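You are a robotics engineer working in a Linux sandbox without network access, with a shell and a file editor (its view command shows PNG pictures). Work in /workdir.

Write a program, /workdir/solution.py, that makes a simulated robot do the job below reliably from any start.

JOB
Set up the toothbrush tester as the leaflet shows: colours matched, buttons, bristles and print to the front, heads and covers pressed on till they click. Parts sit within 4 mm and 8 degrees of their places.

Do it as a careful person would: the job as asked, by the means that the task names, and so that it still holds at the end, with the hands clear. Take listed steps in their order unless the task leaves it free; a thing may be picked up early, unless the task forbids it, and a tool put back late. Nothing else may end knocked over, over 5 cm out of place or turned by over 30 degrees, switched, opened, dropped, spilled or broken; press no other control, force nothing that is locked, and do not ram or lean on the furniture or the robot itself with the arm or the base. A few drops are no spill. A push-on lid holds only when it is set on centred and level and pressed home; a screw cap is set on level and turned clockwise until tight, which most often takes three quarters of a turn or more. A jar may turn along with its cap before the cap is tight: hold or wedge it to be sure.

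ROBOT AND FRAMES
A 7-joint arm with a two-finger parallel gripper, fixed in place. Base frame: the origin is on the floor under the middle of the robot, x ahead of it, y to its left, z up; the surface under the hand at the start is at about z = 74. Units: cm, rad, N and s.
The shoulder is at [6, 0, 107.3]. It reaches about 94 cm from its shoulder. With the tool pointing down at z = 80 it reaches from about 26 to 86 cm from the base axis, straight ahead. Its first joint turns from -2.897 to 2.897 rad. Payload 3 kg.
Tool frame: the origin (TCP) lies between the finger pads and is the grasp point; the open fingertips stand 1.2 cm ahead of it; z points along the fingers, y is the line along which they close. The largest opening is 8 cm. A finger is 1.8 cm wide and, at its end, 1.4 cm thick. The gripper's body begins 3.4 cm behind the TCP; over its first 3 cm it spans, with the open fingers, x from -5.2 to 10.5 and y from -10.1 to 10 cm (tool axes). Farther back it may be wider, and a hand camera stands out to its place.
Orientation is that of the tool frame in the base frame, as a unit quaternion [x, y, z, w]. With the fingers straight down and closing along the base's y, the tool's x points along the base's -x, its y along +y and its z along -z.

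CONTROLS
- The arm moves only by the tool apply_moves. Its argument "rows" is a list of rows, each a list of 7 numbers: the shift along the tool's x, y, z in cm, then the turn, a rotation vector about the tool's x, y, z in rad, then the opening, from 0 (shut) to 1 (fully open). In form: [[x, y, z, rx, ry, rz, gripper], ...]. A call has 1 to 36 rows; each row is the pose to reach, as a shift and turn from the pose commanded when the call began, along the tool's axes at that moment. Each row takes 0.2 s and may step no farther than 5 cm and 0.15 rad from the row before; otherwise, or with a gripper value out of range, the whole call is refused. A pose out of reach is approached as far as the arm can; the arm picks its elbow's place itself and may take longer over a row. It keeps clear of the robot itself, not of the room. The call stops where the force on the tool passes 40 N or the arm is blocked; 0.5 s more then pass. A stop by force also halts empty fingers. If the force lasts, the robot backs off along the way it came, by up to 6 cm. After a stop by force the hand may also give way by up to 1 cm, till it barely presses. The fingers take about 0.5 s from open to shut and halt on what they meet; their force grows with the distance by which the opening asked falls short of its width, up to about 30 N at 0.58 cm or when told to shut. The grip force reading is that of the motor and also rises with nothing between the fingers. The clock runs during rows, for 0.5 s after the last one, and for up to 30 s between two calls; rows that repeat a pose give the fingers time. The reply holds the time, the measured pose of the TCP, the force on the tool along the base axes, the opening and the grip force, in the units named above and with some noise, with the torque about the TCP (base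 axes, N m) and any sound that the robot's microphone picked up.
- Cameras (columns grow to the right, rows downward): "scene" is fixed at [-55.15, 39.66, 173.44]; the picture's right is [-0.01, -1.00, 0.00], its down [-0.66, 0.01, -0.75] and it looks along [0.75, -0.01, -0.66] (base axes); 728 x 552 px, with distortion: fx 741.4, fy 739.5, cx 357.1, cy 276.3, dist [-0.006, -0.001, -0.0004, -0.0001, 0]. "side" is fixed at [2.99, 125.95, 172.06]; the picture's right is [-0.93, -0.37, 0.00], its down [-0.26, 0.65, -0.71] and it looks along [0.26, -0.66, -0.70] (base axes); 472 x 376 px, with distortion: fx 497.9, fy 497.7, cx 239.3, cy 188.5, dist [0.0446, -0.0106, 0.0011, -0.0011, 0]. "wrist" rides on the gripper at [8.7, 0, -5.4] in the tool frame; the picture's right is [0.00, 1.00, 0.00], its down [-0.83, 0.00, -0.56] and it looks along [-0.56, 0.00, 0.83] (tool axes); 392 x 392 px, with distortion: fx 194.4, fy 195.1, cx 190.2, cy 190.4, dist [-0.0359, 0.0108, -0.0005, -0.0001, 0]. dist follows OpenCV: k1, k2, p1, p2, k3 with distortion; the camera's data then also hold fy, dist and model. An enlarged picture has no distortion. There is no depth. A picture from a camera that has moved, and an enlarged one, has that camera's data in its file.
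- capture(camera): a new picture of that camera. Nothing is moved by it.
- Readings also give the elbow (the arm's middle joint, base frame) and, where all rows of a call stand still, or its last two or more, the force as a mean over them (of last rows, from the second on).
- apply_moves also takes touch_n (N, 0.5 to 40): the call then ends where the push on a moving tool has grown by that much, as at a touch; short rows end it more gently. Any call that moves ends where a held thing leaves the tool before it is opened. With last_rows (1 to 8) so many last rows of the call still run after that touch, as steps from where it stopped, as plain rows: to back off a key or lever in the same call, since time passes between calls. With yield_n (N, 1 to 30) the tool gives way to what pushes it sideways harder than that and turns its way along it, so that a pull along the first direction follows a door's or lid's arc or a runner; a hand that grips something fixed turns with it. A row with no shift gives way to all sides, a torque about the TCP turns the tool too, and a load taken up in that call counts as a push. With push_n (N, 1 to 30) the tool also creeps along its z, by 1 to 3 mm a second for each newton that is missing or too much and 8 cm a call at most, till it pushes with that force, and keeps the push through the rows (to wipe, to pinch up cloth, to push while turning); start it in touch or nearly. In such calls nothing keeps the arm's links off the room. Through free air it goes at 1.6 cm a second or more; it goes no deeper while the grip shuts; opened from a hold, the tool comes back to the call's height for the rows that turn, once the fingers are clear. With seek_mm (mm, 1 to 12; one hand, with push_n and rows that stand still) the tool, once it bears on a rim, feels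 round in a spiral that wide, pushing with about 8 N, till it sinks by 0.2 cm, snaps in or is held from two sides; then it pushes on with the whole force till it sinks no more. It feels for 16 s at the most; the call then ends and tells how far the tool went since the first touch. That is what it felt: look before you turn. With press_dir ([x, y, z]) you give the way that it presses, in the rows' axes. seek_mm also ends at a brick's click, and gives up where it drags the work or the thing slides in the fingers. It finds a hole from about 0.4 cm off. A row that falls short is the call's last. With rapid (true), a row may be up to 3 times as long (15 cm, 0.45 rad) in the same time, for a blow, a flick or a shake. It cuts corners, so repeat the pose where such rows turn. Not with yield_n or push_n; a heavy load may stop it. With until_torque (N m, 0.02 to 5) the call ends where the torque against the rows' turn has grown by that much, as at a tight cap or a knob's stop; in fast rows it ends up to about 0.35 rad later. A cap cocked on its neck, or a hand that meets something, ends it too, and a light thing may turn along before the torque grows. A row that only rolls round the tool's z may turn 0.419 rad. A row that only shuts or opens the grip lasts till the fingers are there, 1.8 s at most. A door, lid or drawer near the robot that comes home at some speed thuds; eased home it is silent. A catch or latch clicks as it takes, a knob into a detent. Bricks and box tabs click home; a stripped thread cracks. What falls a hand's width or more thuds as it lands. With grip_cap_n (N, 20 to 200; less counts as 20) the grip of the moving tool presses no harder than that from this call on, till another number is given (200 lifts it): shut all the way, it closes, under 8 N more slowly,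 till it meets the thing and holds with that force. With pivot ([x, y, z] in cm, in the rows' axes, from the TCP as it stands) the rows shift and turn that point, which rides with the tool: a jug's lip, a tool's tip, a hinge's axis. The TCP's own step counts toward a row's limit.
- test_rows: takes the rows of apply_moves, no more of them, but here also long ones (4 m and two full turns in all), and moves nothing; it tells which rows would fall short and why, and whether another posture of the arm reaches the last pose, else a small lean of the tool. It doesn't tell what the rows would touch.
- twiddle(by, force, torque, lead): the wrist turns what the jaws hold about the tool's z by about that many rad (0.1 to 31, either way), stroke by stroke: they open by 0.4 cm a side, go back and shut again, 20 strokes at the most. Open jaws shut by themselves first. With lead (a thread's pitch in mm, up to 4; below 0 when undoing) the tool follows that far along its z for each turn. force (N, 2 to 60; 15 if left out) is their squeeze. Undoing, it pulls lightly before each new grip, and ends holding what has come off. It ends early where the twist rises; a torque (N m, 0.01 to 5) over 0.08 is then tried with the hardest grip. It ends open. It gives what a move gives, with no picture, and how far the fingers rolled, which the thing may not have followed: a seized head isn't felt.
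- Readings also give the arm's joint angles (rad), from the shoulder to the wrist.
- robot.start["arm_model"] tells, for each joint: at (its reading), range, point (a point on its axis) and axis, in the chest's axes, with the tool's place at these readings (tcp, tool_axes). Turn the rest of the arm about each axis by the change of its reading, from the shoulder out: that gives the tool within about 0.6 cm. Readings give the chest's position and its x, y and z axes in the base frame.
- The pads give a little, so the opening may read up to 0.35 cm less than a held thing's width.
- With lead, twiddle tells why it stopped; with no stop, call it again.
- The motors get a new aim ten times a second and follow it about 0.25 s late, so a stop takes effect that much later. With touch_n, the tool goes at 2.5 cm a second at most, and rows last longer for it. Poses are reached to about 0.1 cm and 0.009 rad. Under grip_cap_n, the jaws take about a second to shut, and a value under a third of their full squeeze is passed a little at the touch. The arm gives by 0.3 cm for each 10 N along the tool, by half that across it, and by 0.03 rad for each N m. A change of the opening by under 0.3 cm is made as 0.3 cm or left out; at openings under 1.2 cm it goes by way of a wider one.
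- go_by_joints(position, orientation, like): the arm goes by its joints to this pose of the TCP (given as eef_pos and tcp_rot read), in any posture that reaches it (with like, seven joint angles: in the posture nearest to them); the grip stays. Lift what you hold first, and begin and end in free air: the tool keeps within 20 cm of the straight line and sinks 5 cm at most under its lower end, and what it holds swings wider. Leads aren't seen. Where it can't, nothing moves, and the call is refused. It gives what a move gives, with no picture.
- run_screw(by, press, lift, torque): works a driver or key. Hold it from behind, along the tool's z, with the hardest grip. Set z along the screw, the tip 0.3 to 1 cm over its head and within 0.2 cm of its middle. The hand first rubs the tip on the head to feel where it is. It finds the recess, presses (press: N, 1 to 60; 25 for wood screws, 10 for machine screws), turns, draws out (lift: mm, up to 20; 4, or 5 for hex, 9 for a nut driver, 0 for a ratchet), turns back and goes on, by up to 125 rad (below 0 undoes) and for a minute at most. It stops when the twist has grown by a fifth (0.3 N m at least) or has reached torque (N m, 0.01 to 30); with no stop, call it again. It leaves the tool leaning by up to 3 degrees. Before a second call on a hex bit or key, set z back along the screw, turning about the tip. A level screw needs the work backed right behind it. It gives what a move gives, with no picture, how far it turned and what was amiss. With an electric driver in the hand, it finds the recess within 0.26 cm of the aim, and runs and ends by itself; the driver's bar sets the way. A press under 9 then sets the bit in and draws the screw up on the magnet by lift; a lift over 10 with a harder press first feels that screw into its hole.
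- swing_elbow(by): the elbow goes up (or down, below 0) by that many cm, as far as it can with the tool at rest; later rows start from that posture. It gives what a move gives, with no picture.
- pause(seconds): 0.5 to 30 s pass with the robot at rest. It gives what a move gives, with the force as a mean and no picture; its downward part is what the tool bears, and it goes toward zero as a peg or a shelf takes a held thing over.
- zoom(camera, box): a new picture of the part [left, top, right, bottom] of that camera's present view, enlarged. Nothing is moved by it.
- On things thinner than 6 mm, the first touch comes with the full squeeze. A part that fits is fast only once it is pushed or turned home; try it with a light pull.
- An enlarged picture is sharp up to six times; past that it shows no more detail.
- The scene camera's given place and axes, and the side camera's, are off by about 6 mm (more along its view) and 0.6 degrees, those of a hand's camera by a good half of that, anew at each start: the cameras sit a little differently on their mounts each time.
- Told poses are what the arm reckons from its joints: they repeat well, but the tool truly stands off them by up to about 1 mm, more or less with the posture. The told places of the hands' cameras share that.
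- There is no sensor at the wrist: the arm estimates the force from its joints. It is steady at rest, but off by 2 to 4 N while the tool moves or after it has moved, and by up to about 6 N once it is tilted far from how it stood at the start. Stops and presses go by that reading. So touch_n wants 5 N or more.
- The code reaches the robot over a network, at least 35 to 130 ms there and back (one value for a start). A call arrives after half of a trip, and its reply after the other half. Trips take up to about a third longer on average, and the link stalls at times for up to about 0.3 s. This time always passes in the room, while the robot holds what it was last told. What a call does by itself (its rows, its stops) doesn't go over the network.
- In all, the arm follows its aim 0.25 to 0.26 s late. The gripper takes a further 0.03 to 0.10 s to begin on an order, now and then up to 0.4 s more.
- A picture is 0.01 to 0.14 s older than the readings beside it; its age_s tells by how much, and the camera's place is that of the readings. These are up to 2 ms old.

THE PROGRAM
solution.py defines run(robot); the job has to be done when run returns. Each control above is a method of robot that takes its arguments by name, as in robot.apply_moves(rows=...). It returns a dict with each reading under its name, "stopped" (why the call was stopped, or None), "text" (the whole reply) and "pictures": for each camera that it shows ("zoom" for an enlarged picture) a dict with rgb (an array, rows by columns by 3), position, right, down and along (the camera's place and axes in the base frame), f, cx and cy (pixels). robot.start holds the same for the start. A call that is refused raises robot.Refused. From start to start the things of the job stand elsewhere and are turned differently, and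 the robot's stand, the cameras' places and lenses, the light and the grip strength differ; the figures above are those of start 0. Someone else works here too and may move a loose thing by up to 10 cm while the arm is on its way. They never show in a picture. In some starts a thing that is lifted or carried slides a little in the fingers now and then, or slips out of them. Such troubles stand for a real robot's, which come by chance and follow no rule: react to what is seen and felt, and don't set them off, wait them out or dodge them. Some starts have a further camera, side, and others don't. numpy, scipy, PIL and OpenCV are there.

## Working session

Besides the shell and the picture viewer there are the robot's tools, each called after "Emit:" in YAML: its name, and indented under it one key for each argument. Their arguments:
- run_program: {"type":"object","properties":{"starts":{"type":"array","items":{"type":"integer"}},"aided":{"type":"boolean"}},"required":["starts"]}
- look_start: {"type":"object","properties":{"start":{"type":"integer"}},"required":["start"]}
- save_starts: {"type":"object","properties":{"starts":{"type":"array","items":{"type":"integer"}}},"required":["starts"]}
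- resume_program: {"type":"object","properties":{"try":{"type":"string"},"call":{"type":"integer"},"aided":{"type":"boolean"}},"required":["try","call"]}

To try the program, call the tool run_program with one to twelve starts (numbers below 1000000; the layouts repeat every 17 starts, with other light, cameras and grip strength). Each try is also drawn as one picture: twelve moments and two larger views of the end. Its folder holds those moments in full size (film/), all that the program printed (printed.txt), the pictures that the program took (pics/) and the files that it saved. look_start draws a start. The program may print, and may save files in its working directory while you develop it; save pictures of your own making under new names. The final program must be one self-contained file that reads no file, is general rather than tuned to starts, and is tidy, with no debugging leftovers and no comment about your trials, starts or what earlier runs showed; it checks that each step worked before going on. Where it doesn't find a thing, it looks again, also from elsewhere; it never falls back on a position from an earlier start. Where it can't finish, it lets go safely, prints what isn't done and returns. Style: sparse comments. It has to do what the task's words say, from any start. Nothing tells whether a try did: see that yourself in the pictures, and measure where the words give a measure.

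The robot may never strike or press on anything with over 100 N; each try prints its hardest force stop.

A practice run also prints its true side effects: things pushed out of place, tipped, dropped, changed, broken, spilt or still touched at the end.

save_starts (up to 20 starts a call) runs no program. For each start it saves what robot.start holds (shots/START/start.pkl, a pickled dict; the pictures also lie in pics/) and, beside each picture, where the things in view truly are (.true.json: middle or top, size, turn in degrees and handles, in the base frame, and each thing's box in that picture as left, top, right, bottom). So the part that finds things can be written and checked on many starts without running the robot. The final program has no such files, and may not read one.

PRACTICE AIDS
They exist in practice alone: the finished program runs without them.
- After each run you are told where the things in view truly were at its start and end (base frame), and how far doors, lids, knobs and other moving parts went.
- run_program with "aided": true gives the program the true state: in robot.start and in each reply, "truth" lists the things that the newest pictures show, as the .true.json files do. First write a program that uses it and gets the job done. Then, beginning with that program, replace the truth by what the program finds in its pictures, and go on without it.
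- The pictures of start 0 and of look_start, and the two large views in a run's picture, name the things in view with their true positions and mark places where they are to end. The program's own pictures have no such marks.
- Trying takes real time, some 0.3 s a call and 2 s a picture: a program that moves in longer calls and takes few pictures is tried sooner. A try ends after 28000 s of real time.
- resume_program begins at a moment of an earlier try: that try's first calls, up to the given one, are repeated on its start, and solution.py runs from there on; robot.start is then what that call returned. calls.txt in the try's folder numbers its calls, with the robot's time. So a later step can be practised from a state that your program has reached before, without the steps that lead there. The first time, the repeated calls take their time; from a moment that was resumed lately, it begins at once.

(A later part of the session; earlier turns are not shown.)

```bash
cd /workdir; cat src/1_geo.py src/2_shapes.py src/3_see.py
```

```text
"""Sets up the toothbrush tester as its leaflet shows: cradles, handles, heads, covers, back card.

Lengths are in cm and poses are 4x4 matrices. A thing's origin is the middle of its foot, with z up and its
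front towards -y.
"""
from dataclasses import dataclass, replace
from functools import cache, lru_cache
from itertools import product, takewhile

import cv2
import numpy as np
from scipy import ndimage, optimize
from scipy.spatial import ConvexHull
from scipy.spatial.distance import cdist
from scipy.spatial.transform import Rotation

X, Y, Z = np.eye(3)
TABLE = 74.0
COLOURS = ("teal", "pink", "black")


class Trouble(Exception):
    """A step did not work."""


# ---------------------------------------------------------------- geometry

def pose(p=(0, 0, 0), R=None):
    T = np.eye(4)
    T[:3, 3] = p
    if R is not None:
        T[:3, :3] = R
    return T


def turn(w):
    return cv2.Rodrigues(np.asarray(w, float))[0]


def rotvec(R):
    return Rotation.from_matrix(R[:3, :3]).as_rotvec()


def standing(x, y, z, yaw):
    return pose((x, y, z), turn(yaw * Z))


def shifted(T, d):
    return pose(T[:3, 3] + d, T[:3, :3])


def inverse(T):
    return pose(-T[:3, :3].T @ T[:3, 3], T[:3, :3].T)


def apply(T, points):
    return np.asarray(points, float) @ T[:3, :3].T + T[:3, 3]


def yaw_of(T):
    return np.arctan2(T[1, 0], T[0, 0])


def wrap(a, period=2 * np.pi):
    return (a + period / 2) % period - period / 2


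def norm(v):
    return np.linalg.norm(v, axis=-1)


def unit(v):
    return v / norm(v)


def angle(a, b):
    return np.arccos(np.clip(unit(a) @ unit(b), -1, 1))


def down(yaw, tilt=0.0):
    """Tool axes with the camera's side towards yaw; a positive tilt swings the fingers towards that side."""
    return turn(yaw * Z) @ np.diag([1.0, -1, -1]) @ turn(tilt * Y)


def lean_of(R):
    """How far the fingers lean from straight down, for one set of tool axes or many."""
    return np.arccos(np.clip(-R[..., 2, 2], -1, 1))


def twist_of(R):
    """The yaw that is left of tool axes once their lean is taken out."""
    return np.arctan2(R[..., 1, 0] + R[..., 0, 1], R[..., 0, 0] - R[..., 1, 1])


def swing_of(R):
    axis = np.cross(-Z, R[:3, 2])
    return axis / max(norm(axis), 1e-9) * lean_of(R)


def box(xs, ys, zs):
    return np.array([[x, y, z] for x in xs for y in ys for z in zs], float)


def slab(a, b, z0, z1):
    return box((-a, a), (-b, b), (z0, z1))


def rounded(a, b, r, z, n=5):
    t = np.linspace(0, np.pi / 2, n)
    quarter = np.c_[a - r + r * np.cos(t), b - r + r * np.sin(t), np.full(n, z)]
    return np.vstack([quarter * (i, j, 1) for i in (-1, 1) for j in (-1, 1)])


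def lathe(*rings):
    t = np.linspace(0, 2 * np.pi, 32, endpoint=False)
    return np.vstack([np.c_[r * np.cos(t), r * np.sin(t), np.full(len(t), z)] for z, r in rings])


def disc(z, *rings):
    """Rings (y, radius) about a level axis that runs from front to back at height z."""
    return lathe(*rings)[:, [0, 2, 1]] + z * Z


# ---------------------------------------------------------------- the things

@dataclass
class Shape:
    solids: list            # convex pieces as (vertices, ink); ink None is the thing's own colour
    marks: tuple = ()       # flat marks as (vertices, ink, outward normal)

    def __post_init__(self):
        self.vertices = np.vstack([v for v, _ in self.solids])
        self.skin = np.vstack([skin(v) for v, _ in self.solids])
        self.planes = [np.unique(ConvexHull(v).equations.round(4), axis=0) for v, _ in self.solids]


def skin(vertices, step=0.9):
    """Points all over the surface of a convex piece."""
    points = []
    for a, b, c in vertices[ConvexHull(vertices).simplices]:
        n = int(max(norm(a - b), norm(b - c), norm(c - a)) / step) + 1
        i, j = np.triu_indices(n + 1)
        points.append(a + np.outer(j / n, b - a) + np.outer(i / n, c - b))
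    points = np.vstack(points)
    points = points[np.argsort(-norm(points - vertices.mean(0)))]
    return points[np.unique(np.round(points / (0.6 * step)), axis=0, return_index=True)[1]]


POCKETS = (-7.8, 0.0, 7.8)
SOCKETS = {"handle": (-6.2, 0, 6.2), "head": (-5.5, 0, 5.5)}
ROUND = ("handle", "head")
SHAPES = {
    "plinth": Shape([(slab(12.49, 5.98, 0.3, 3), None)],
                    [(slab(10.05, 0.17, 2.93, 2.93) + (0, 4.6, 0), "black", Z)]
                    + [(slab(2.08, 2.48, 2.96, 2.96) + (u, -1.2, 0), "black", Z) for u in POCKETS]
                    + [(rounded(2.64, 0.76, 0.7, -6)[:, [0, 2, 1]] + (u, 0, 1.64), "white", -Y) for u in POCKETS]),
    "cradle": Shape([(np.vstack([rounded(2.0 - cut, 2.4 - cut, 0.22 - cut, z) for cut, z in
                                 ((0.1, 0), (0, 0.17), (0, 2.02), (0.09, 2.13), (0.2, 2.2))]), None),
                     (np.vstack([slab(0.5, 0.3, 2.2, 3.1), slab(0.4, 0.2, 3.1, 3.2)]), None)]),
    "handle": Shape([(lathe((0, 1.3), (0.2, 1.35), (6.7, 1.35), (12.4, 1.145), (13.0, 0.79)), None),
                     (lathe((13.0, 0.19), (14.66, 0.19), (14.8, 0.1)), "steel")],
                    [(disc(9.5, (-1.26, 0.52)), "white", -Y)]
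                    + [(disc(z, (-1.37, 0.135)), "white", -Y) for z in (5.78, 6.58, 7.38)]),
    "head": Shape([(lathe((0, 0.72), (1.14, 0.72), (1.99, 0.66), (3.59, 0.4)), None),
                   (lathe((3.59, 0.4), (5.9, 0.28)), None),
                   (disc(6.3, (0.3, 0.61), (-0.3, 0.61)), None),
                   (disc(6.3, (-0.3, 0.56), (-0.89, 0.56)), "bristle")],
                  [(disc(6.3, (-0.91, 0.31)), "sky", -Y)]),
    "cover": Shape([(np.vstack([rounded(half, half, r, z) for half, r, z in
                                ((0.95, 0.46, 0), (0.95, 0.46, 1.75), (0.86, 0.39, 1.95), (0.65, 0.28, 2.1))]), None)],
                   [(box((-0.4, 0.4), (-0.95,), (z - 0.075, z + 0.075)) @ side.T, "black", side @ -Y)
                    for side in (turn(k * np.pi / 2 * Z) for k in range(4)) for z in (0.8, 1.3)]
                   + [(slab(0.665, 0.665, 0.11, 0.11), "black", -Z)]),
    "card": Shape([(slab(10, 0.15, 0, 14), None)]),
    "handle holder": Shape([(slab(9.5, 3, 0, 3.4), None)]),
    "head holder": Shape([(slab(8.5, 2.5, 0, 1.2), None)]
                         + [(lathe((1.2, 0.18), (2.6, 0.18)) + u * X, "steel") for u in SOCKETS["head"]]),
    "poster holder": Shape([(slab(11.25, 3, 0, 2.6), None)]),
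    "leaflet": Shape([(np.array([[x, y, z] for x in (-21, 21)
                                 for y, z in ((0, 0), (0.4, 0), (14.1, 26.5), (14.5, 26.3))]), None)]),
}


def finger_pieces(opening):
    """The fingers' outline in the tool frame."""
    h = opening / 2
    pad = box((-0.95, 0.95), (h - 0.05, h + 1.45), (-1.1, 1.25))
    shank = np.vstack([box((-1.0, 1.0), (h + 0.5, h + 1.6), (-0.2,)), box((-1.3, 1.3), (h + 0.6, h + 2.9), (-3.6,))])
    return [piece * (1, side, 1) for piece in (pad, shank) for side in (-1, 1)]


@dataclass(eq=False)
class Thing:
    kind: str
    ink: str
    T: np.ndarray = None
    base: "Thing" = None        # what it belongs on
    seat: tuple = None          # its place there
    done: bool = False
    clicked: bool = False
    fallen: bool = False        # it may lie any way up
    faced: bool = True          # it is known which side is its front
    lost: np.ndarray = None     # its pose when it slipped out of the hand
    refuted: tuple = ()         # places where a close look did not find it
    shunned: tuple = ()         # grasps that came to nothing
    tries: int = 0
    shape: Shape = None

    def __post_init__(self):
        self.shape = self.shape or SHAPES[self.kind]

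    @property
    def name(self):
        return f"{self.ink} {self.kind}" if self.ink in COLOURS else self.kind

    def points(self, T=None):
        return apply(self.T if T is None else T, self.shape.vertices)

    def middle(self, T=None):
        points = self.points(T)
        return (points.min(0) + points.max(0)) / 2

    @property
    def size(self):
        return np.ptp(self.shape.vertices, axis=0).max()

    def resting(self, R):
        """The pose with these axes in which the thing touches the table at the origin."""
        return pose((0, 0, TABLE - (self.shape.vertices @ R[2]).min()), R)

    def mishaps(self, hold):
        return sum(norm(rotvec(inverse(hold) @ T)) < 0.2 for T in self.shunned)

    def pieces(self):
        return [apply(self.T, vertices) for vertices, _ in self.shape.solids]

    def hides(self, eye, points):
        """Which of the points lie behind this thing, seen from the eye."""
        eye, points = apply(inverse(self.T), eye), apply(inverse(self.T), points)
        hidden = np.zeros(len(points), bool)
        for planes in self.shape.planes:
            start, end = planes[:, :3] @ eye + planes[:, 3] - 0.12, points @ planes[:, :3].T + planes[:, 3] - 0.12
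            t = start / np.where(abs(start - end) < 1e-9, 1e-9, start - end)
            enter, leave = np.where(start > 0, t, 0).max(1), np.where((start <= 0) & (end > 0), t, 1).min(1)
            hidden |= (enter < leave) & ~((start > 0) & (end > 0)).any(1)
        return hidden


# ---------------------------------------------------------------- pictures

CAMERA = pose((8.67, 0, -5.34), turn(-0.5971 * Y) @ turn(np.pi / 2 * Z))
INKS = {
    "teal": (-1, 0.8, 0.2), "pink": (1, -1, 0), "blue": (-0.5, -0.5, 1), "sky": (-1, 0, 1),
    "black": (-0.33, -0.33, -0.33), "grey": (-0.33, -0.33, -0.33), "white": (0.4, 0.4, 0.2),
}


class View:
    """A picture, with its camera's pose and what of the hand is in the way."""

    def __init__(self, picture, camera, blinds=()):
        self.rgb = np.asarray(picture["rgb"])[..., :3].astype(np.float32)
        self.smooth = cv2.GaussianBlur(self.rgb, (0, 0), 0.9)
        self.f, self.centre = picture["f"], np.array([picture["cx"], picture["cy"]])
        self.camera = camera
        self.size = np.array(self.rgb.shape[1::-1])
        self.blind = self.draw(blinds, grow=2 + int(self.f / 150))

    def project(self, points):
        q = (points - self.camera[:3, 3]) @ self.camera[:3, :3]
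        return self.centre + self.f * q[..., :2] / np.maximum(q[..., 2:], 0.3)

    def draw(self, pieces, grow=0):
        mask = np.zeros(self.rgb.shape[:2], np.uint8)
        for piece in pieces:
            corners = np.clip(self.project(piece), -1e4, 1e4) * 16
            cv2.fillConvexPoly(mask, cv2.convexHull(corners.astype(np.int32)), 1, shift=4)
        if grow:
            mask = cv2.dilate(mask, cv2.getStructuringElement(cv2.MORPH_ELLIPSE, (2 * grow + 1,) * 2))
        return mask > 0

    def sample(self, pixels, image=None):
        pixels = np.asarray(pixels, np.float32).reshape(-1, *np.shape(pixels)[-2:])
        return cv2.remap(self.smooth if image is None else image, pixels, None, cv2.INTER_CUBIC,
                         borderMode=cv2.BORDER_REPLICATE)

    def shows(self, pixels, border=3):
        inside = ((pixels >= border) & (pixels < self.size - border)).all(-1)
        col, row = np.clip(pixels, 0, self.size - 1).astype(int).T
        return inside & ~self.blind[row, col]

    def scale(self, point):
        return self.f / ((point - self.camera[:3, 3]) @ self.camera[:3, 2])


def rim(view, vertices, T, step):
    """Points along the outline of a convex piece, their outward normals in the picture, and that outline."""
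    pixels = view.project(apply(T, vertices))
    a = cv2.convexHull(pixels.astype(np.float32), returnPoints=False)[:, 0]
    b = np.roll(a, -1)
    run = pixels[b] - pixels[a]
    length = np.maximum(norm(run), 1e-6)
    normals = np.c_[run[:, 1], -run[:, 0]] / length[:, None]
    normals *= np.sign(((pixels[a] - pixels[a].mean(0)) * normals).sum())
    n = int(np.clip(length.sum() / step, 8, 400))
    # A board that is seen edge-on shows its place only by its two ends, so these count for more.
    edge_on = len(vertices) == 8 and cv2.contourArea(pixels[a].astype(np.float32)) < 0.02 * length.sum() ** 2
    tips = edge_on & (length > 2) & (length < 0.04 * length.sum())
    length = np.where(tips, 0.2 * length.sum(), length)
    ends = np.cumsum(length)
    along = (np.arange(n) + 0.5) * ends[-1] / n
    k = np.searchsorted(ends, along)
    t = 1 - (ends[k] - along) / length[k]
    t = np.where(tips[k], 0.35 + 0.3 * t, t)[:, None]
    return vertices[a[k]] * (1 - t) + vertices[b[k]] * t, normals[k], (pixels[a], normals)


def outline(view, thing, T, others=(), step=5):
    """The edges of a thing that the view should show, as (points in the thing's frame, normals, ink)."""
    rims = [rim(view, vertices, T, step) for vertices, _ in thing.shape.solids]
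    edges = []
    for i, ((points, normals, _), (_, ink)) in enumerate(zip(rims, thing.shape.solids)):
        pixels = view.project(apply(T, points))
        keep = view.shows(pixels)
        for j, (_, _, (corners, sides)) in enumerate(rims):
            if j != i:
                keep &= ((pixels + 1.5 * normals) @ sides.T - (corners * sides).sum(1)).max(1) > 0.5
        edges.append((points[keep], normals[keep], ink or thing.ink))
    for vertices, ink, normal in thing.shape.marks:
        if angle(T[:3, :3] @ normal, view.camera[:3, 3] - apply(T, vertices.mean(0))) < 1.25:
            points, normals, _ = rim(view, vertices, T, step * 0.6)
            keep = view.shows(view.project(apply(T, points)))
            edges.append((points[keep], normals[keep], ink))
    for other in others:
        seen = [~other.hides(view.camera[:3, 3], apply(T, points)) for points, _, _ in edges]
        edges = [(points[keep], normals[keep], ink) for (points, normals, ink), keep in zip(edges, seen)]
    return [edge for edge in edges if len(edge[0])]


def in_front(view, thing, T, others):
    """Those of the other things that may hide some of this one."""
    pixels = view.project(thing.points(T))
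    low, high = pixels.min(0) - 15, pixels.max(0) + 15
    spans = [(other, view.project(other.points())) for other in others if other is not thing]
    return [other for other, span in spans if (span.max(0) > low).all() and (span.min(0) < high).all()]


def find_edges(view, pixels, normals, ink, reach):
    """Searches along each normal for the edge of a patch of that ink; gives its offset and how clear it is."""
    offsets = np.arange(-np.ceil(reach) - 3, np.ceil(reach) + 3.1, 0.5)
    spots = pixels[:, None] + normals[:, None] * offsets[:, None]
    side = 1.3 * normals[:, None, ::-1] * (1, -1)
    profile = (view.sample(spots) + view.sample(spots + side) + view.sample(spots - side)) / 3
    slope = np.gradient(profile, axis=1) * 2
    steep = norm(slope) / np.sqrt(3)
    fall = np.maximum(-slope @ np.array(INKS.get(ink, (0, 0, 0))), 0.35 * steep)
    level = profile.mean(2) + 15
    score = np.sqrt(fall / level) * np.exp(-0.5 * (offsets / (0.8 * reach + 0.5)) ** 2)
    score[:, :6] = score[:, -6:] = 0
    rows = np.arange(len(pixels))[:, None]
    near = score.argmax(1)[:, None].clip(4, len(offsets) - 5) + np.arange(-3, 4)
    best = near[rows, steep[rows, near].argmax(1)[:, None]]
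    a, b, c = (steep[rows, best + k][:, 0] for k in (-1, 0, 1))
    offset = offsets[best[:, 0]] + 0.5 * np.clip(0.5 * (a - c) / np.minimum(a - 2 * b + c, -1e-6), -1, 1)
    clear = np.clip((fall / level)[rows, near].max(1) / 0.012 - 0.5, 0, 1) * (b >= np.maximum(a, c))
    return offset, clear


def matches(view, thing, T, reach, others=()):
    """Pairs the thing's outline with edges in the picture: points, normals, found pixels and weights."""
    found = []
    for points, normals, ink in outline(view, thing, T, others):
        pixels = view.project(apply(T, points))
        offset, clear = find_edges(view, pixels, normals, ink, reach)
        found.append((points, normals, pixels + normals * offset[:, None], clear))
    if not found:
        return np.zeros((0, 3)), np.zeros((0, 2)), np.zeros((0, 2)), np.zeros(0)
    return tuple(np.concatenate(part) for part in zip(*found))


@dataclass
class Fit:
    T: np.ndarray
    met: int        # points of the outline that lie on an edge in the pictures
    missed: int

    @property
    def share(self):
        return self.met / max(self.met + self.missed, 25)


def fit(views, thing, T, slack, reach, others=(), frame=None):
    """Fits the thing's outline to the views, from pose T. slack is how far it may be off along and about the
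    axes of frame (by default the room's axes at its middle), and reach how far its edges may be. Several views
    may each be a little off sideways, as the arm's error differs with its posture."""
    frame = pose(thing.middle(T)) if frame is None else frame
    local = inverse(frame) @ T
    scales = [max(view.scale(thing.middle(T)), 0) for view in views]
    wobble = [0.06 * (len(views) > 1)] * 2 * len(views)
    prior = 1 / np.maximum([*slack, 0.2 + 0.01 * min(scales), *wobble], 1e-5) ** 2
    screens = [in_front(view, thing, T, others) for view in views]
    x = np.zeros(len(prior))

    def seen_in(k):
        return shifted(T, views[k].camera[:3, :2] @ x[7 + 2 * k:9 + 2 * k])

    for share in (1, 1, 0.6, 0.35, 0.2, 0.1, 0, 0):
        spans = [np.clip(share * reach * scale, 2 + 0.03 * scale, 70) for scale in scales]
        pairs = [matches(view, thing, seen_in(k), spans[k], screens[k]) for k, view in enumerate(views)]
        for _ in range(4):
            H, g, met = np.diag(prior), -prior * x, []
            for k, (view, (points, normals, found, clear)) in enumerate(zip(views, pairs)):
                world = apply(seen_in(k), points)
                pixels = view.project(world)
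                miss = ((found - pixels) * normals).sum(1) - x[6]
                depth = (world - view.camera[:3, 3]) @ view.camera[:3, 2]
                pull = np.c_[view.f * normals, -((pixels - view.centre) * normals).sum(1)] / depth[:, None]
                sideways = np.kron(np.eye(len(views))[k], pull[:, :2])
                pull = pull @ view.camera[:3, :3].T @ frame[:3, :3]
                J = np.c_[pull, np.cross(apply(inverse(frame), world) - x[:3], pull), np.ones(len(miss)), sideways]
                weight = 0.25 * clear / (1 + (miss / (0.35 * spans[k])) ** 2) ** 2 / max(1, 0.2 * spans[k]) ** 2
                H += J.T @ (J * weight[:, None])
                g += J.T @ (miss * weight)
                met.append((clear > 0.3) & (abs(miss) < 1.0 + 0.012 * scales[k]))
            x += np.linalg.solve(H, g)
            T = frame @ pose(x[:3], turn(x[3:6])) @ local
    met = np.concatenate(met)
    return Fit(T, int(met.sum()), int((~met).sum()))


def fit_held(view, part, tool, grip, opening, others, far=False):
    """Fits a part between the fingers; it counts as having slid only if that agrees clearly better."""
    fingers = Thing("fingers", "grey", tool, shape=Shape([(piece, None) for piece in finger_pieces(opening)]))
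    settings = dict(others=[*others, fingers], frame=tool)
    if part.kind == "card":
        return fit([view], part, tool @ grip, (0.1, 0.05, 0.1, 0.01, 0.005, 0.01), 0.3, **settings)
    roll = 0.03 if part.kind in ROUND else 0.005
    still = fit([view], part, tool @ grip, (0.04, 0.04, 0.04, 0.005, 0.005, roll), 0.1, **settings)
    slides, slack = [(0, 0, 0)], (0.4, 0.05, 0.4, 0.01, 0.1, 3 * roll)
    if far:
        slides = product(np.linspace(-0.6, 0.6, 7), np.arange(-0.7, 3.6, 0.7), [0])
    elif part.kind == "head" and still.share < 0.92:
        slides = product((0, -0.15, 0.15), np.arange(-0.4, 1.1, 0.2), (0, -0.25, 0.25, -0.5, 0.5))
    elif still.share < 0.85:
        slides = product((0, -0.2, 0.2), (0, 0.5, 1.0), (0, -0.25, 0.25) if part.kind in ROUND else [0])
    starts = [shifted(tool @ pose(R=turn(swing * Y)) @ grip, -drop * Z) @ standing(0, 0, 0, spin)
              for swing, drop, spin in slides]
    slid = best_fit([view], part, starts, slack, 0.4, **settings)
    return fit([view], part, slid.T, slack, 0.15, **settings) if slid.share > still.share + 0.05 else still


def best_fit(views, thing, starts, *settings, **options):
    fits = [fit(views, thing, T, *settings, **options) for T in starts]
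    return max(fits, key=lambda found: (thing.points(found.T)[:, 2].min() > TABLE - 0.4, found.met - found.missed))
```

```bash
cd /workdir; cat src/4_find.py src/5_arm.py
```

```text
# ---------------------------------------------------------------- finding things

# Bounds of brightness, log(red / green) and log(blue / green), all relative to the table.
TONES = {
    "teal": ((0.15, 1.4), (-9, -0.45), (-0.1, 0.32)),
    "pink": ((0.35, 2.0), (0.22, 9), (0.05, 0.4)),
    "blue": ((0.15, 1.0), (-9, 0.0), (0.36, 9)),
    "sky": ((0.6, 2.0), (-0.7, -0.09), (0.08, 0.45)),
    "white": ((1.2, 9), (-0.11, 0.09), (-0.07, 0.16)),
    "black": ((-9, 0.43), (-0.3, 0.2), (-0.03, 0.3)),
    "grey": ((0.15, 0.7), (-0.22, 0.12), (0.04, 0.28)),
    "table": ((0.62, 1.35), (-0.12, 0.12), (-0.1, 0.11)),
}


@lru_cache(200)
def ink_map(view, ink, local=False):
    """How well each pixel agrees with an ink, from 0 to 1."""
    colour = view.smooth / np.median(view.smooth[~view.blind], 0)
    log, bright = np.log(colour + 0.03), colour.mean(2)
    if local:
        around = cv2.medianBlur(np.clip(bright[::4, ::4] * 100, 0, 255).astype(np.uint8), 15)
        bright = bright / np.clip(cv2.resize(around, view.size) / 100, 0.92, 1.25)
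    tones = bright, log[..., 0] - log[..., 1], log[..., 2] - log[..., 1]
    return np.prod([np.clip(np.minimum(tone - low, high - tone) / soft + 0.5, 0, 1)
                    for tone, (low, high), soft in zip(tones, TONES[ink], (0.16, 0.1, 0.08))], 0)


def probes(thing, rest):
    """Points that show the thing's ink from above, and points just round it, for a thing at that pose."""
    if thing.kind in ("leaflet", "card"):
        half, low, high, lean = (21, 1, 26.5, 0.53) if thing.kind == "leaflet" else (10, 5, 14, 0)
        board = rest @ pose(R=np.c_[X, Y, Z + lean * Y])
        across, up = np.linspace(1 - half, half - 1, 8), np.linspace(low, high - 1, 5)
        around = box((-half - 2, half + 2), (0,), up), box(across[::2], (0,), (-2, high + 2))
        return apply(board, box(across, (0,), up)), apply(board, np.vstack(around))
    solids = thing.shape.solids[:1] if thing.kind == "cradle" else thing.shape.solids
    body = np.vstack([vertices for vertices, ink in solids if not ink])
    middle, half = (body.max(0) + body.min(0)) / 2, np.ptp(body, axis=0) / 2
    counts = np.clip(half + 0.25, 1, 6).astype(int)
    steps = [np.linspace(-1, 1, n) * max(0.55 * h, h - 0.9) * (n > 1) for h, n in zip(half, counts)]
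    inner, body = apply(rest, box(*steps) + middle), apply(rest, body)
    top = body[:, 2].max()
    inner[:, 2] += (top - inner[:, 2]) * (0.6 if top < TABLE + 4 else 0.15)
    corners = cv2.boxPoints(cv2.minAreaRect(body[:, :2].astype(np.float32)))
    outer = []
    for a, b in zip(corners, np.roll(corners, 1, 0)):
        away = unit((a + b) / 2 - corners.mean(0)) * (0.8 + 0.3 * min(top - TABLE, 3))
        outer += [(*(a + t * (b - a) + away), inner[:, 2].mean()) for t in (0.15, 0.5, 0.85)]
    return inner, np.array(outer)


def patch(centre, radius, step):
    span = np.arange(-radius, radius + 0.01, step)
    return box(centre[0] + span, centre[1] + span, (0,))


def search(views, thing, rests, spots, others):
    """Tries the thing at all spots, resting in each of the given ways; gives the best pose and its score."""
    known = [(other, piece) for other in others for piece in other.pieces()]
    alike = [piece for other, piece in known if other.kind == "leaflet" or other.ink == thing.ink
             or (thing.ink == "black" and other.ink == "grey" and other.kind != thing.kind + " holder")]
    inks, rings = [], []
    for view in views:
        ink = ring = np.where(view.draw(alike, grow=3), 0.15, ink_map(view, thing.ink, thing.kind == "cradle"))
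        if thing.kind in ("cradle", "cover"):
            ring = np.maximum(ink, (1 - ink_map(view, "table")) * ~view.draw([piece for _, piece in known], grow=3))
        inks.append(np.dstack([ink * ~view.blind, ~view.blind]).astype(np.float32))
        rings.append(np.dstack([ring * ~view.blind, ~view.blind]).astype(np.float32))

    def inked(places, points, images):
        total = 0
        for view, image in zip(views, images):
            pixels = view.project(places[:, None] + points).astype(np.float32)
            total += np.vstack([cv2.remap(image, part, None, cv2.INTER_LINEAR).mean(1)
                                for part in np.array_split(pixels, len(pixels) // 30000 + 1)])
        return total[:, 0] / (total[:, 1] + 0.2 * (min(len(views), 5) - total[:, 1]).clip(0))

    level = probes(thing, rests[0])[0].mean(0) * Z
    spots = spots[inked(spots, level[None], [cv2.dilate(image, np.ones((13, 13))) for image in inks]) > 0.3]
    for refuted in thing.refuted:
        spots = spots[norm(spots[:, :2] - refuted[:2]) > 1.5]
    best = None, 0.0
    for rest in rests if len(spots) else ():
        inner, outer = probes(thing, rest)
        places = spots - inner.mean(0) * (1, 1, 0)
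        score = inked(places, inner, inks) - inked(places, outer, rings)
        if score.max() > best[1]:
            ties = places[(score > score.max() - 0.03) & (norm(places - places[score.argmax()]) < 3)]
            best = shifted(rest, ties.mean(0)), score.max()
    return best


# ---------------------------------------------------------------- what stands where

STORED = {"handle": 0.6, "head": 1.2, "card": 0.4}      # height of a part's foot in its holder
STAND = 30                                              # radius of the robot's stand
FLAT = (1.5, 1.5, 0, 0, 0, 0.2)
TIPS = {                                                # turns from upright in which a fallen part may rest
    "cradle": [0 * X, 1.57 * X, 1.57 * Y, 2.7 * X, 2.6 * Y],
    "handle": [tip * X for tip in (0, 1.57, 1.3, 1.85, 0.9)],
    "head": [tip * X for tip in (0, 1.57, 1.3, 1.85)],
    "cover": [0 * X, 1.57 * X, np.pi * X],
    "card": [tip * X for tip in (0, 1.57, -1.57, 1.3, -1.3, 0.6, -0.6)],
}


def likenesses(thing, T):
    """The turns of a thing about its own axis that look much alike."""
    count, period = {"cradle": (2, np.pi), "cover": (2, np.pi / 2), "handle": (16, 2 * np.pi),
                     "head": (8, 2 * np.pi)}.get(thing.kind, (1, 0))
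    return [T @ standing(0, 0, 0, k * period / count) for k in range(count)]


def missing(views, part):
    """Whether most of the views lack the part's colour at its place."""
    core = apply(part.T, np.outer((0.3, 0.5, 0.7), Z) * part.shape.solids[0][0][:, 2].max())
    inked = [view.sample(view.project(core), ink_map(view, part.ink, part.kind == "cradle")).mean()
             for view in views if view.shows(view.project(core)).all()]
    return bool(inked) and np.median(inked) < 0.5


def button_angle(view, T):
    return angle(-T[:3, 1], view.camera[:3, 3] - apply(T, 9.5 * Z))


def shows_button(views, T):
    """Whether one of the views shows a handle's white button where that pose has it."""
    for view in views:
        button, body = view.sample(view.project(apply(T, [(0, -1.26, 9.5), (0, -1.26, 10.8)])))[0, :, 1]
        if button_angle(view, T) < 1.25 and button > 1.25 * body + 10:
            return True
    return False


class Table:
    """The things of the job, and where they were last seen."""

    def __init__(self):
        self.plinth, self.leaflet = Thing("plinth", "blue"), Thing("leaflet", "white")
        self.holders = {kind: Thing(name + " holder", "grey")
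                        for kind, name in (("handle", "handle"), ("head", "head"), ("card", "poster"))}
        self.parts = [Thing("cradle", "white") for _ in POCKETS]
        self.parts += [Thing(kind, ink) for kind in ("handle", "head", "cover") for ink in COLOURS]
        self.parts.append(Thing("card", "sky"))
        self.views = []
        self.edge = None        # a pose on the table's front edge, with y inwards

    def known(self, *but):
        things = self.plinth, self.leaflet, *self.holders.values(), *self.parts
        return [thing for thing in things if thing.T is not None and thing not in but]

    def ground(self, spots, inset=0.0):
        """The height over the table of the plinth or holder that is under each spot."""
        heights = np.zeros(len(spots))
        for stand in self.known(self.leaflet, *self.parts):
            top = stand.shape.solids[0][0].max(0)
            heights[(abs(apply(inverse(stand.T), spots))[:, :2] < top[:2] - inset).all(1)] = top[2]
        return heights

    def seek(self, views, thing, centre, radius):
        """Looks for an upright thing round a centre; notes its pose if it is there."""
        large = np.ptp(thing.shape.vertices[:, 0]) > 10
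        count = 22 if large else 8 if thing.kind == "cradle" else 1
        yaws = np.arctan2(centre[1], centre[0]) - np.pi / 2 + wrap(np.arange(count) * np.pi / count, np.pi)
        rests = [standing(0, 0, TABLE + STORED.get(thing.kind, 0), yaw) for yaw in yaws]
        T, score = search(views, thing, rests, patch(centre, radius, 1.0 if large else 0.45), self.known(thing))
        thing.T = None
        if score > (0.6 if thing.kind == "cover" else 0.33):
            starts = [T] if thing.kind in ROUND else likenesses(thing, T)
            slack = FLAT[:5] + (0 if thing.kind in ROUND else 0.2,)
            found = best_fit(views, thing, starts, slack, 3 if large else 0.7, self.known())
            thing.T = found.T if found.share > 0.45 else None if large else T
        return thing.T is not None

    def seek_stored(self, views, part):
        """Looks for a part in the sockets of its holder."""
        holder = self.holders[part.kind]
        if holder.T is None:
            return False
        sockets = apply(holder.T, box(SOCKETS[part.kind], (0,), (0,))) * (1, 1, 0)
        rest = pose((0, 0, TABLE + STORED[part.kind]), holder.T[:3, :3])
        T, score = search(views, part, [rest], np.vstack([patch(s, 0.3, 0.15) for s in sockets]), self.known(part))
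        part.T = shifted(rest, sockets[norm(sockets - T[:3, 3]).argmin()]) if score > 0.2 else None
        return part.T is not None

    def guesses(self, views, part, spots):
        """For each way that a fallen part may rest, the pose that its colour suggests; the likeliest first."""
        found, heights = [], self.ground(spots)
        low = (part.kind in self.holders) | (self.ground(spots, 1.5) == 0)
        spots = np.vstack([spots[low], (spots + np.outer(heights, Z))[heights > 0]])
        for tip in TIPS[part.kind]:
            rests = [part.resting(turn(yaw * Z) @ turn(tip)) for yaw in np.arange(24) * np.pi / 12]
            found.append(search(views, part, rests, spots, self.known(part)))
        return [T for T, score in sorted(found, key=lambda guess: -guess[1]) if score > 0.3]

    def settle(self, views, part):
        """Measures the whole pose of a fallen part in close views; tells whether it is there."""
        starts, pivot = [part.T], pose(part.shape.vertices.mean(0))
        for T in self.guesses(views, part, patch(part.middle(), 3, 0.3)):
            if part.kind in ROUND:
                ends = [T] if T[2, 2] > 0.9 else [T, T @ pivot @ pose(R=turn(np.pi * Y)) @ inverse(pivot)]
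                starts += [end @ standing(0, 0, 0, k * np.pi / 2) for end in ends for k in range(4)]
            else:
                middle = pose(part.middle(T))
                yaws = np.arange(12) * np.pi / 6 if part.kind != "card" else (0, np.pi)
                starts += [middle @ standing(0, 0, 0, yaw) @ inverse(middle) @ T for yaw in yaws]
        settings = (1, 1, 0.5, 0.1, 0.1, 0.3), 0.6 + 0.06 * part.size, self.known()
        found = best_fit(views, part, starts, *settings)
        if found.share < 0.9:
            centred = [shifted(T, (part.middle(found.T) - part.middle(T)) * (1, 1, 0)) for T in starts]
            found = best_fit(views, part, [found.T] + centred, *settings)
        # A cradle's outline is the same either way up, but its peg cannot be sunk in what it rests on.
        peg = apply(found.T, [3.2 * Z])
        if part.kind == "cradle" and peg[0, 2] < TABLE + self.ground(peg)[0] - 0.4:
            found.T = found.T @ pose(2.2 * Z, turn(np.pi * X))
        starts = likenesses(part, found.T)
        if part.kind == "handle":
            unseen = max(starts, key=lambda T: min(button_angle(view, T) for view in views))
            starts = [T @ standing(0, 0, 0, spin) for T in starts if shows_button(views, T)
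                      for spin in (0, -0.2, 0.2, -0.4, 0.4)] or [unseen]
        found = best_fit(views, part, starts, (0.5, 0.5, 0.5, 0.2, 0.2, 0.2), 0.4, self.known())
        middle = part.middle(found.T)
        if found.share <= 0.6 or middle[2] < TABLE + self.ground(middle[None], 0.2)[0] - 0.3:
            return False
        lowest = min(part.points(found.T), key=lambda point: point[2])
        sunk = TABLE + self.ground(lowest[None])[0] - lowest[2]
        part.T = shifted(found.T, sunk * (abs(sunk) < 0.4) * Z)
        part.faced = part.kind != "handle" or shows_button(views, found.T)
        # One end of a fallen part can pass for a cover of its colour.
        for other in self.parts:
            if other is not part and other.ink == part.ink and other.T is not None and not other.done:
                if other.kind == "cover" and norm(apply(part.T, part.shape.skin) - other.middle()).min() < 0.8:
                    other.refuted, other.T = (*other.refuted, other.middle()), None
        return True

    def tell_front(self, views, card):
        """Turns the card's pose to agree with its print, which has a dark band at the foot. Its back is plain."""
        view = max(views, key=lambda view: abs(unit(apply(inverse(card.T), view.camera[:3, 3]))[1]))
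        reds = []
        for z in (3.0, 7.0, 11.0):
            points = apply(card.T, box(np.arange(-9, 9.1, 0.5), (0,), (z,)))
            free = ~np.any([other.hides(view.camera[:3, 3], points) for other in self.known(card)], 0)
            reds.append(np.median(view.sample(view.project(points[free if free.any() else ~free]))[..., 0]))
        foot, top = np.array(reds)[::2] < 0.6 * reds[1]
        if (foot or top) != (apply(inverse(card.T), view.camera[:3, 3])[1] < 0):
            card.T = card.T @ standing(0, 0, 0, np.pi)
        swung_round = card.lost is not None and abs(card.T[2, 2]) < 0.3 and card.T[:3, 0] @ card.lost[:3, 0] < 0
        if not foot and (top or swung_round):
            card.T = card.T @ pose(14 * Z, turn(np.pi * Y))

    def take_stock(self, views, held=None):
        """Finds the leaflet, the holders and the loose parts; gives the parts that it could not find."""
        self.views, centre = views, self.plinth.T[:3, 3]
        if self.edge is None:
            self.find_edge()
        loose = [part for part in self.parts if not (part.done or part.clicked or part is held)]
        before = {part: part.T for part in loose}
        for part in loose:
            part.T = None
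        self.follow(views, self.leaflet, centre, 60)
        for kind in ("card", "handle", "head", "cradle", "cover"):
            parts = sorted((part for part in loose if part.kind == kind and not part.fallen),
                           key=lambda part: part.ink != "pink")
            holder = self.holders.get(kind)
            if holder and parts and self.seek(views, parts[0], centre, 65):
                self.follow(views, holder, parts[0].T[:3, 3], 8)
            elif holder and holder.T is not None:
                self.follow(views, holder, holder.T[:3, 3], 14)
            for part in parts:
                if kind in ROUND and self.seek_stored(views, part):
                    continue
                if kind == "card" or before[part] is None or not self.seek(views, part, before[part][:3, 3], 0.9):
                    self.seek(views, part, centre, 65)
        for part in loose:
            if part.fallen:
                part.T = next(iter(self.guesses(views, part, patch(centre, 65, 0.6))), None)
        return [part for part in loose if part.T is None]

    def follow(self, views, thing, centre, radius):
        """Looks for a large thing unless it is seen where it was. It keeps its pose if it is not found."""
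        before = thing.T
        if before is None or fit(views, thing, before, (0.2, 0.2, 0, 0, 0, 0.01), 0.3, self.known()).share < 0.6:
            if not self.seek(views, thing, centre, radius):
                thing.T = before

    def bare(self, points):
        """Whether the last wide pictures show the bare table at all these points."""
        seen = np.zeros(len(points))
        for view in self.views:
            pixels = view.project(points)
            seen = np.maximum(seen, view.sample(pixels, ink_map(view, "table"))[0] * view.shows(pixels))
        return seen > 0.6

    def bears(self, part, T):
        """Whether the table reaches under the whole of the part, were it at T."""
        points = part.points(T)
        corners = cv2.boxPoints(cv2.minAreaRect(points[:, :2].astype(np.float32)))
        return self.bare(np.c_[corners, np.full(4, TABLE)]).all()

    def find_edge(self):
        """Finds the table's front edge, as the clearest long step in colour before the plinth."""
        depths, clearest = np.arange(-45, -8, 0.2), 0.03
        for yaw in np.linspace(-0.2, 0.2, 81):
            frame, steps = self.plinth.T @ standing(0, 0, 0, yaw), []
            for view in self.views:
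                pixels = view.project(apply(frame, box(np.arange(-45, 46, 3), depths, (0,))))
                colours = np.log(view.sample(pixels)[0].clip(0) + 5).reshape(-1, len(depths), 3)
                seen = view.shows(pixels).reshape(-1, len(depths))
                steps.append(np.ma.array(norm(colours[:, 2:] - colours[:, :-2]), mask=~(seen[:, 2:] & seen[:, :-2])))
            steps = np.ma.vstack(steps)
            clear = np.where(steps.count(0) > 30, np.ma.median(steps, 0).filled(0), 0)
            if clear.max() > clearest:
                clearest, self.edge = clear.max(), frame @ pose(depths[clear.argmax() + 1] * Y)

    def inset(self, points):
        """How far points lie inside the table's front edge."""
        return np.inf if self.edge is None else apply(inverse(self.edge), points)[..., 1]

    def gap(self, points):
        """How far a set of points keeps over the table, or else beyond its edge and the robot's stand."""
        beyond = np.minimum(-self.inset(points), norm(points[..., :2]) - STAND)
        return np.maximum(points[..., 2].min(-1) - TABLE, beyond.min(-1))

    def read_labels(self, view):
        """Gives each part its place, by the colours of the labels on the plinth's front."""
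        spots = [view.project(apply(self.plinth.T, box(u + np.linspace(-1.5, 1.5, 7), (-6,), (1.3, 1.5, 1.7))))
                 for u in POCKETS]
        labels = np.log([np.median(view.sample(pixels)[0], 0) + 3 for pixels in spots])
        redness = labels[:, 0] - labels[:, 1]
        teal, black, pink = np.argsort(redness)
        if min(redness[pink] - redness[black], redness[black] - redness[teal]) < 0.2:
            return False
        for k, pocket in enumerate((teal, pink, black)):
            cradle, handle, head, cover = self.parts[k:12:3]
            cradle.base, cradle.seat = self.plinth, (POCKETS[pocket], -1.2, 2.3)
            handle.base, handle.seat = cradle, (0, 0, 2.2)
            head.base, head.seat = handle, (0, 0, 13.0)
            cover.base, cover.seat = head, (0, -0.3, 5.1)
        self.parts[-1].base, self.parts[-1].seat = self.plinth, (0, 4.6, 1.2)
        return True


# ---------------------------------------------------------------- the arm

# Places from the wrist's centre, along the sixth axis and towards the elbow, and the arm's radius there.
LIMBS = np.array([(0, 0, 5), (4, 0, 5.3), (8, 0, 5.3), (9, 7, 3.5), (8.5, 13, 3.5), (5, 18, 5), (0, 22, 6), (0, 30, 7)])


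class Arm:
    """Moves the tool, keeps track of where it is and was told to be, and models the arm's reach."""

    def __init__(self, robot):
        self.robot = robot
        self.sounds = []
        self.read(robot.start)
        self.aim = self.at.copy()
        self.width = min(self.opening, 8.0)
        model = robot.start["arm_model"]
        chest = pose(robot.start["chest position"], np.array(robot.start["chest axes"]).T)
        self.zero, self.limits = np.array(model["at"]), np.array(model["range"])
        self.pivots = apply(chest, model["point"])
        self.axes = np.array([unit(chest[:3, :3] @ axis) for axis in model["axis"]])
        self.tool = chest @ pose(model["tcp"], Rotation.from_matrix(np.array(model["tool_axes"]).T).as_matrix())

    def read(self, reply):
        self.at = pose(reply["eef_pos"], Rotation.from_quat(reply["tcp_rot"]).as_matrix())
        self.joints = np.array(reply["joint angles"])
        self.opening, self.force = reply["opening"], np.array(reply["force"])
        if reply.get("heard"):
            self.sounds.append(str(reply["heard"]))
        return reply.get("stopped")

    def chain(self, q):
        T, pivots, axes = np.eye(4), np.empty((7, 3)), np.empty((7, 3))
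        for i in range(7):
            pivots[i], axes[i] = apply(T, self.pivots[i]), T[:3, :3] @ self.axes[i]
            R = turn(self.axes[i] * (q[i] - self.zero[i]))
            T = T @ pose(self.pivots[i] - R @ self.pivots[i], R)
        return T @ self.tool, pivots, axes

    def limbs(self, q):
        """Balls that fill the wrist and the forearm, as their centres and radii."""
        _, pivots, axes = self.chain(q)
        back = axes[4] * np.sign(axes[4] @ (pivots[3] - pivots[5]))
        return pivots[5] + LIMBS[:, :2] @ np.array([axes[5], back]), LIMBS[:, 2]

    def bearing(self, T):
        d = T[..., :3, 3] - self.pivots[0]
        return np.arctan2(d[..., 1], d[..., 0])

    def roll(self, T, near=None):
        """What the last joint would read at this pose, were the fingers to point straight down."""
        near = self.limits[6].mean() if near is None else near
        return near + wrap(self.bearing(T) + np.pi - twist_of(T) - near)

    def solve(self, T):
        """Joint angles, elbow up, that reach the pose with some room to spare; None if there are none."""
        q = np.array([self.bearing(T), 0.3, 0, 1.9, 0, 0.9, self.roll(T)])
        low, high = self.limits[:, 0] + 0.08, self.limits[:, 1] - 0.08
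        low[3], high[3] = 0.56, self.limits[3, 1] - 0.02
        middle = self.limits[6].mean()
        for _ in range(40):
            tool, pivots, axes = self.chain(q)
            error = np.r_[(T[:3, 3] - tool[:3, 3]) / 40, cv2.Rodrigues(T[:3, :3] @ tool[:3, :3].T)[0][:, 0]]
            if norm(error) < 2e-3:
                return q if low[6] < q[6] < high[6] else None
            J = np.vstack([np.cross(axes, tool[:3, 3] - pivots).T / 40, axes.T]) * (1, 1, 0, 1, 1, 1, 1)
            step = J.T @ np.linalg.solve(J @ J.T + 1e-3 * np.eye(6), error)
            q = q + step / max(1, norm(step) / 0.5)
            q = np.r_[np.clip(q, low, high)[:6], middle + wrap(q[6] - middle)]
        return None

    def line(self, A, B, step=4.0, ease=False):
        """Poses from A to B; the tool turns the way round that the last joint allows."""
        swing_a, yaw_a, swing_b, yaw_b = swing_of(A), twist_of(A), swing_of(B), twist_of(B)
        spin, sweep = wrap(yaw_b - yaw_a), self.bearing(B) - self.bearing(A)
        if abs(spin - sweep) > 0.4:
            ends = (A, self.solve(A)), (B, self.solve(B))
            first, last = (self.roll(T, None if q is None else q[6]) for T, q in ends)
            spin = sweep - last + first
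        rows = max(norm(B[:3, 3] - A[:3, 3]) / step, (abs(spin) + norm(swing_b - swing_a)) / 0.13)
        n = max(1, int(np.ceil(rows * (1.3 if ease else 1))))
        ts = np.arange(1, n + 1) / n
        if ease:
            ts = ts - 0.28 * np.sin(2 * np.pi * ts) / (2 * np.pi)
        return [pose(A[:3, 3] + t * (B[:3, 3] - A[:3, 3]),
                     turn(swing_a + t * (swing_b - swing_a)) @ down(yaw_a + t * spin)) for t in ts]

    def follow(self, poses, **options):
        """Runs the tool through the poses; tells whether it got through without a stop."""
        for i in range(0, len(poses), 36):
            steps = [inverse(self.aim) @ T for T in poses[i:i + 36]]
            turns = [rotvec(step) for step in steps]
            for k in range(1, len(turns)):
                if norm(turns[k] - turns[k - 1]) > 3:
                    turns[k] = turns[k] - 2 * np.pi * unit(turns[k])
            rows = [[*map(float, step[:3, 3]), *map(float, w), self.width / 8] for step, w in zip(steps, turns)]
            stopped = self.read(self.robot.apply_moves(rows=rows, **options))
            self.aim = pose(poses[i:i + 36][-1][:3, 3], turn(rotvec(poses[i:i + 36][-1])))
            if stopped:
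                same_axes = norm(rotvec(inverse(self.at) @ self.aim)) < 0.015 and "measured" not in stopped
                self.aim = pose(self.at[:3, 3], (self.aim if same_axes else self.at)[:3, :3])
                return False
        return True

    def through(self, stations, step=3.6):
        """Free moves along straight lines, to rest at the last station."""
        poses = [self.aim]
        for T in stations:
            poses += self.line(poses[-1], T, step, ease=True)
        arrived = self.follow(poses[1:] + poses[-1:])
        off = inverse(self.at) @ self.aim
        if norm(off[:3, 3]) > 0.35 or norm(rotvec(off)) > 0.02:
            self.aim = self.at.copy()
        off = inverse(self.at) @ stations[-1]
        return arrived and norm(off[:3, 3]) < 0.8 and norm(rotvec(off)) < 0.04

    def by_joints(self, T, like):
        stopped = self.read(self.robot.go_by_joints(position=T[:3, 3].tolist(), like=like.tolist(),
                                                    orientation=Rotation.from_matrix(T[:3, :3]).as_quat().tolist()))
        self.aim = self.at.copy() if stopped else T
        return not stopped

    def raise_elbow(self):
        """Brings the elbow, which drifts as the tool travels, back up to where the model has it."""
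        start, goal = self.joints, self.solve(self.aim)
        if goal is None or abs(goal - start)[6] > 2:
            return True
        count = int(abs(goal - start).max() / 0.4 + 0.7)
        try:
            return all(self.by_joints(self.aim, start + (goal - start) * (k + 1) / count) for k in range(count))
        except self.robot.Refused:
            return True

    def shift(self, d, step=1.0, **options):
        return self.follow(self.line(self.aim, shifted(self.aim, d), step) + [shifted(self.aim, d)], **options)

    def trim(self, T, step=0.8, **options):
        """A short move that takes the measured pose, rather than the commanded one, to T."""
        target = pose(self.aim[:3, 3] + T[:3, 3] - self.at[:3, 3], T[:3, :3] @ self.at[:3, :3].T @ self.aim[:3, :3])
        return self.follow(self.line(self.aim, target, step) + [target], **options)

    def press(self, poses, **options):
        """Runs the tool through the poses while it finds its own height by pressing down."""
        self.follow(poses, press_dir=[float(v) for v in -self.aim[2, :3]], **options)
        self.aim = pose(self.at[:3, 3], self.aim[:3, :3])

    def jaws(self, width, rows=3, **options):
        self.width = float(np.clip(width, 0, 8))
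        self.follow([self.aim] * rows, **options)
```

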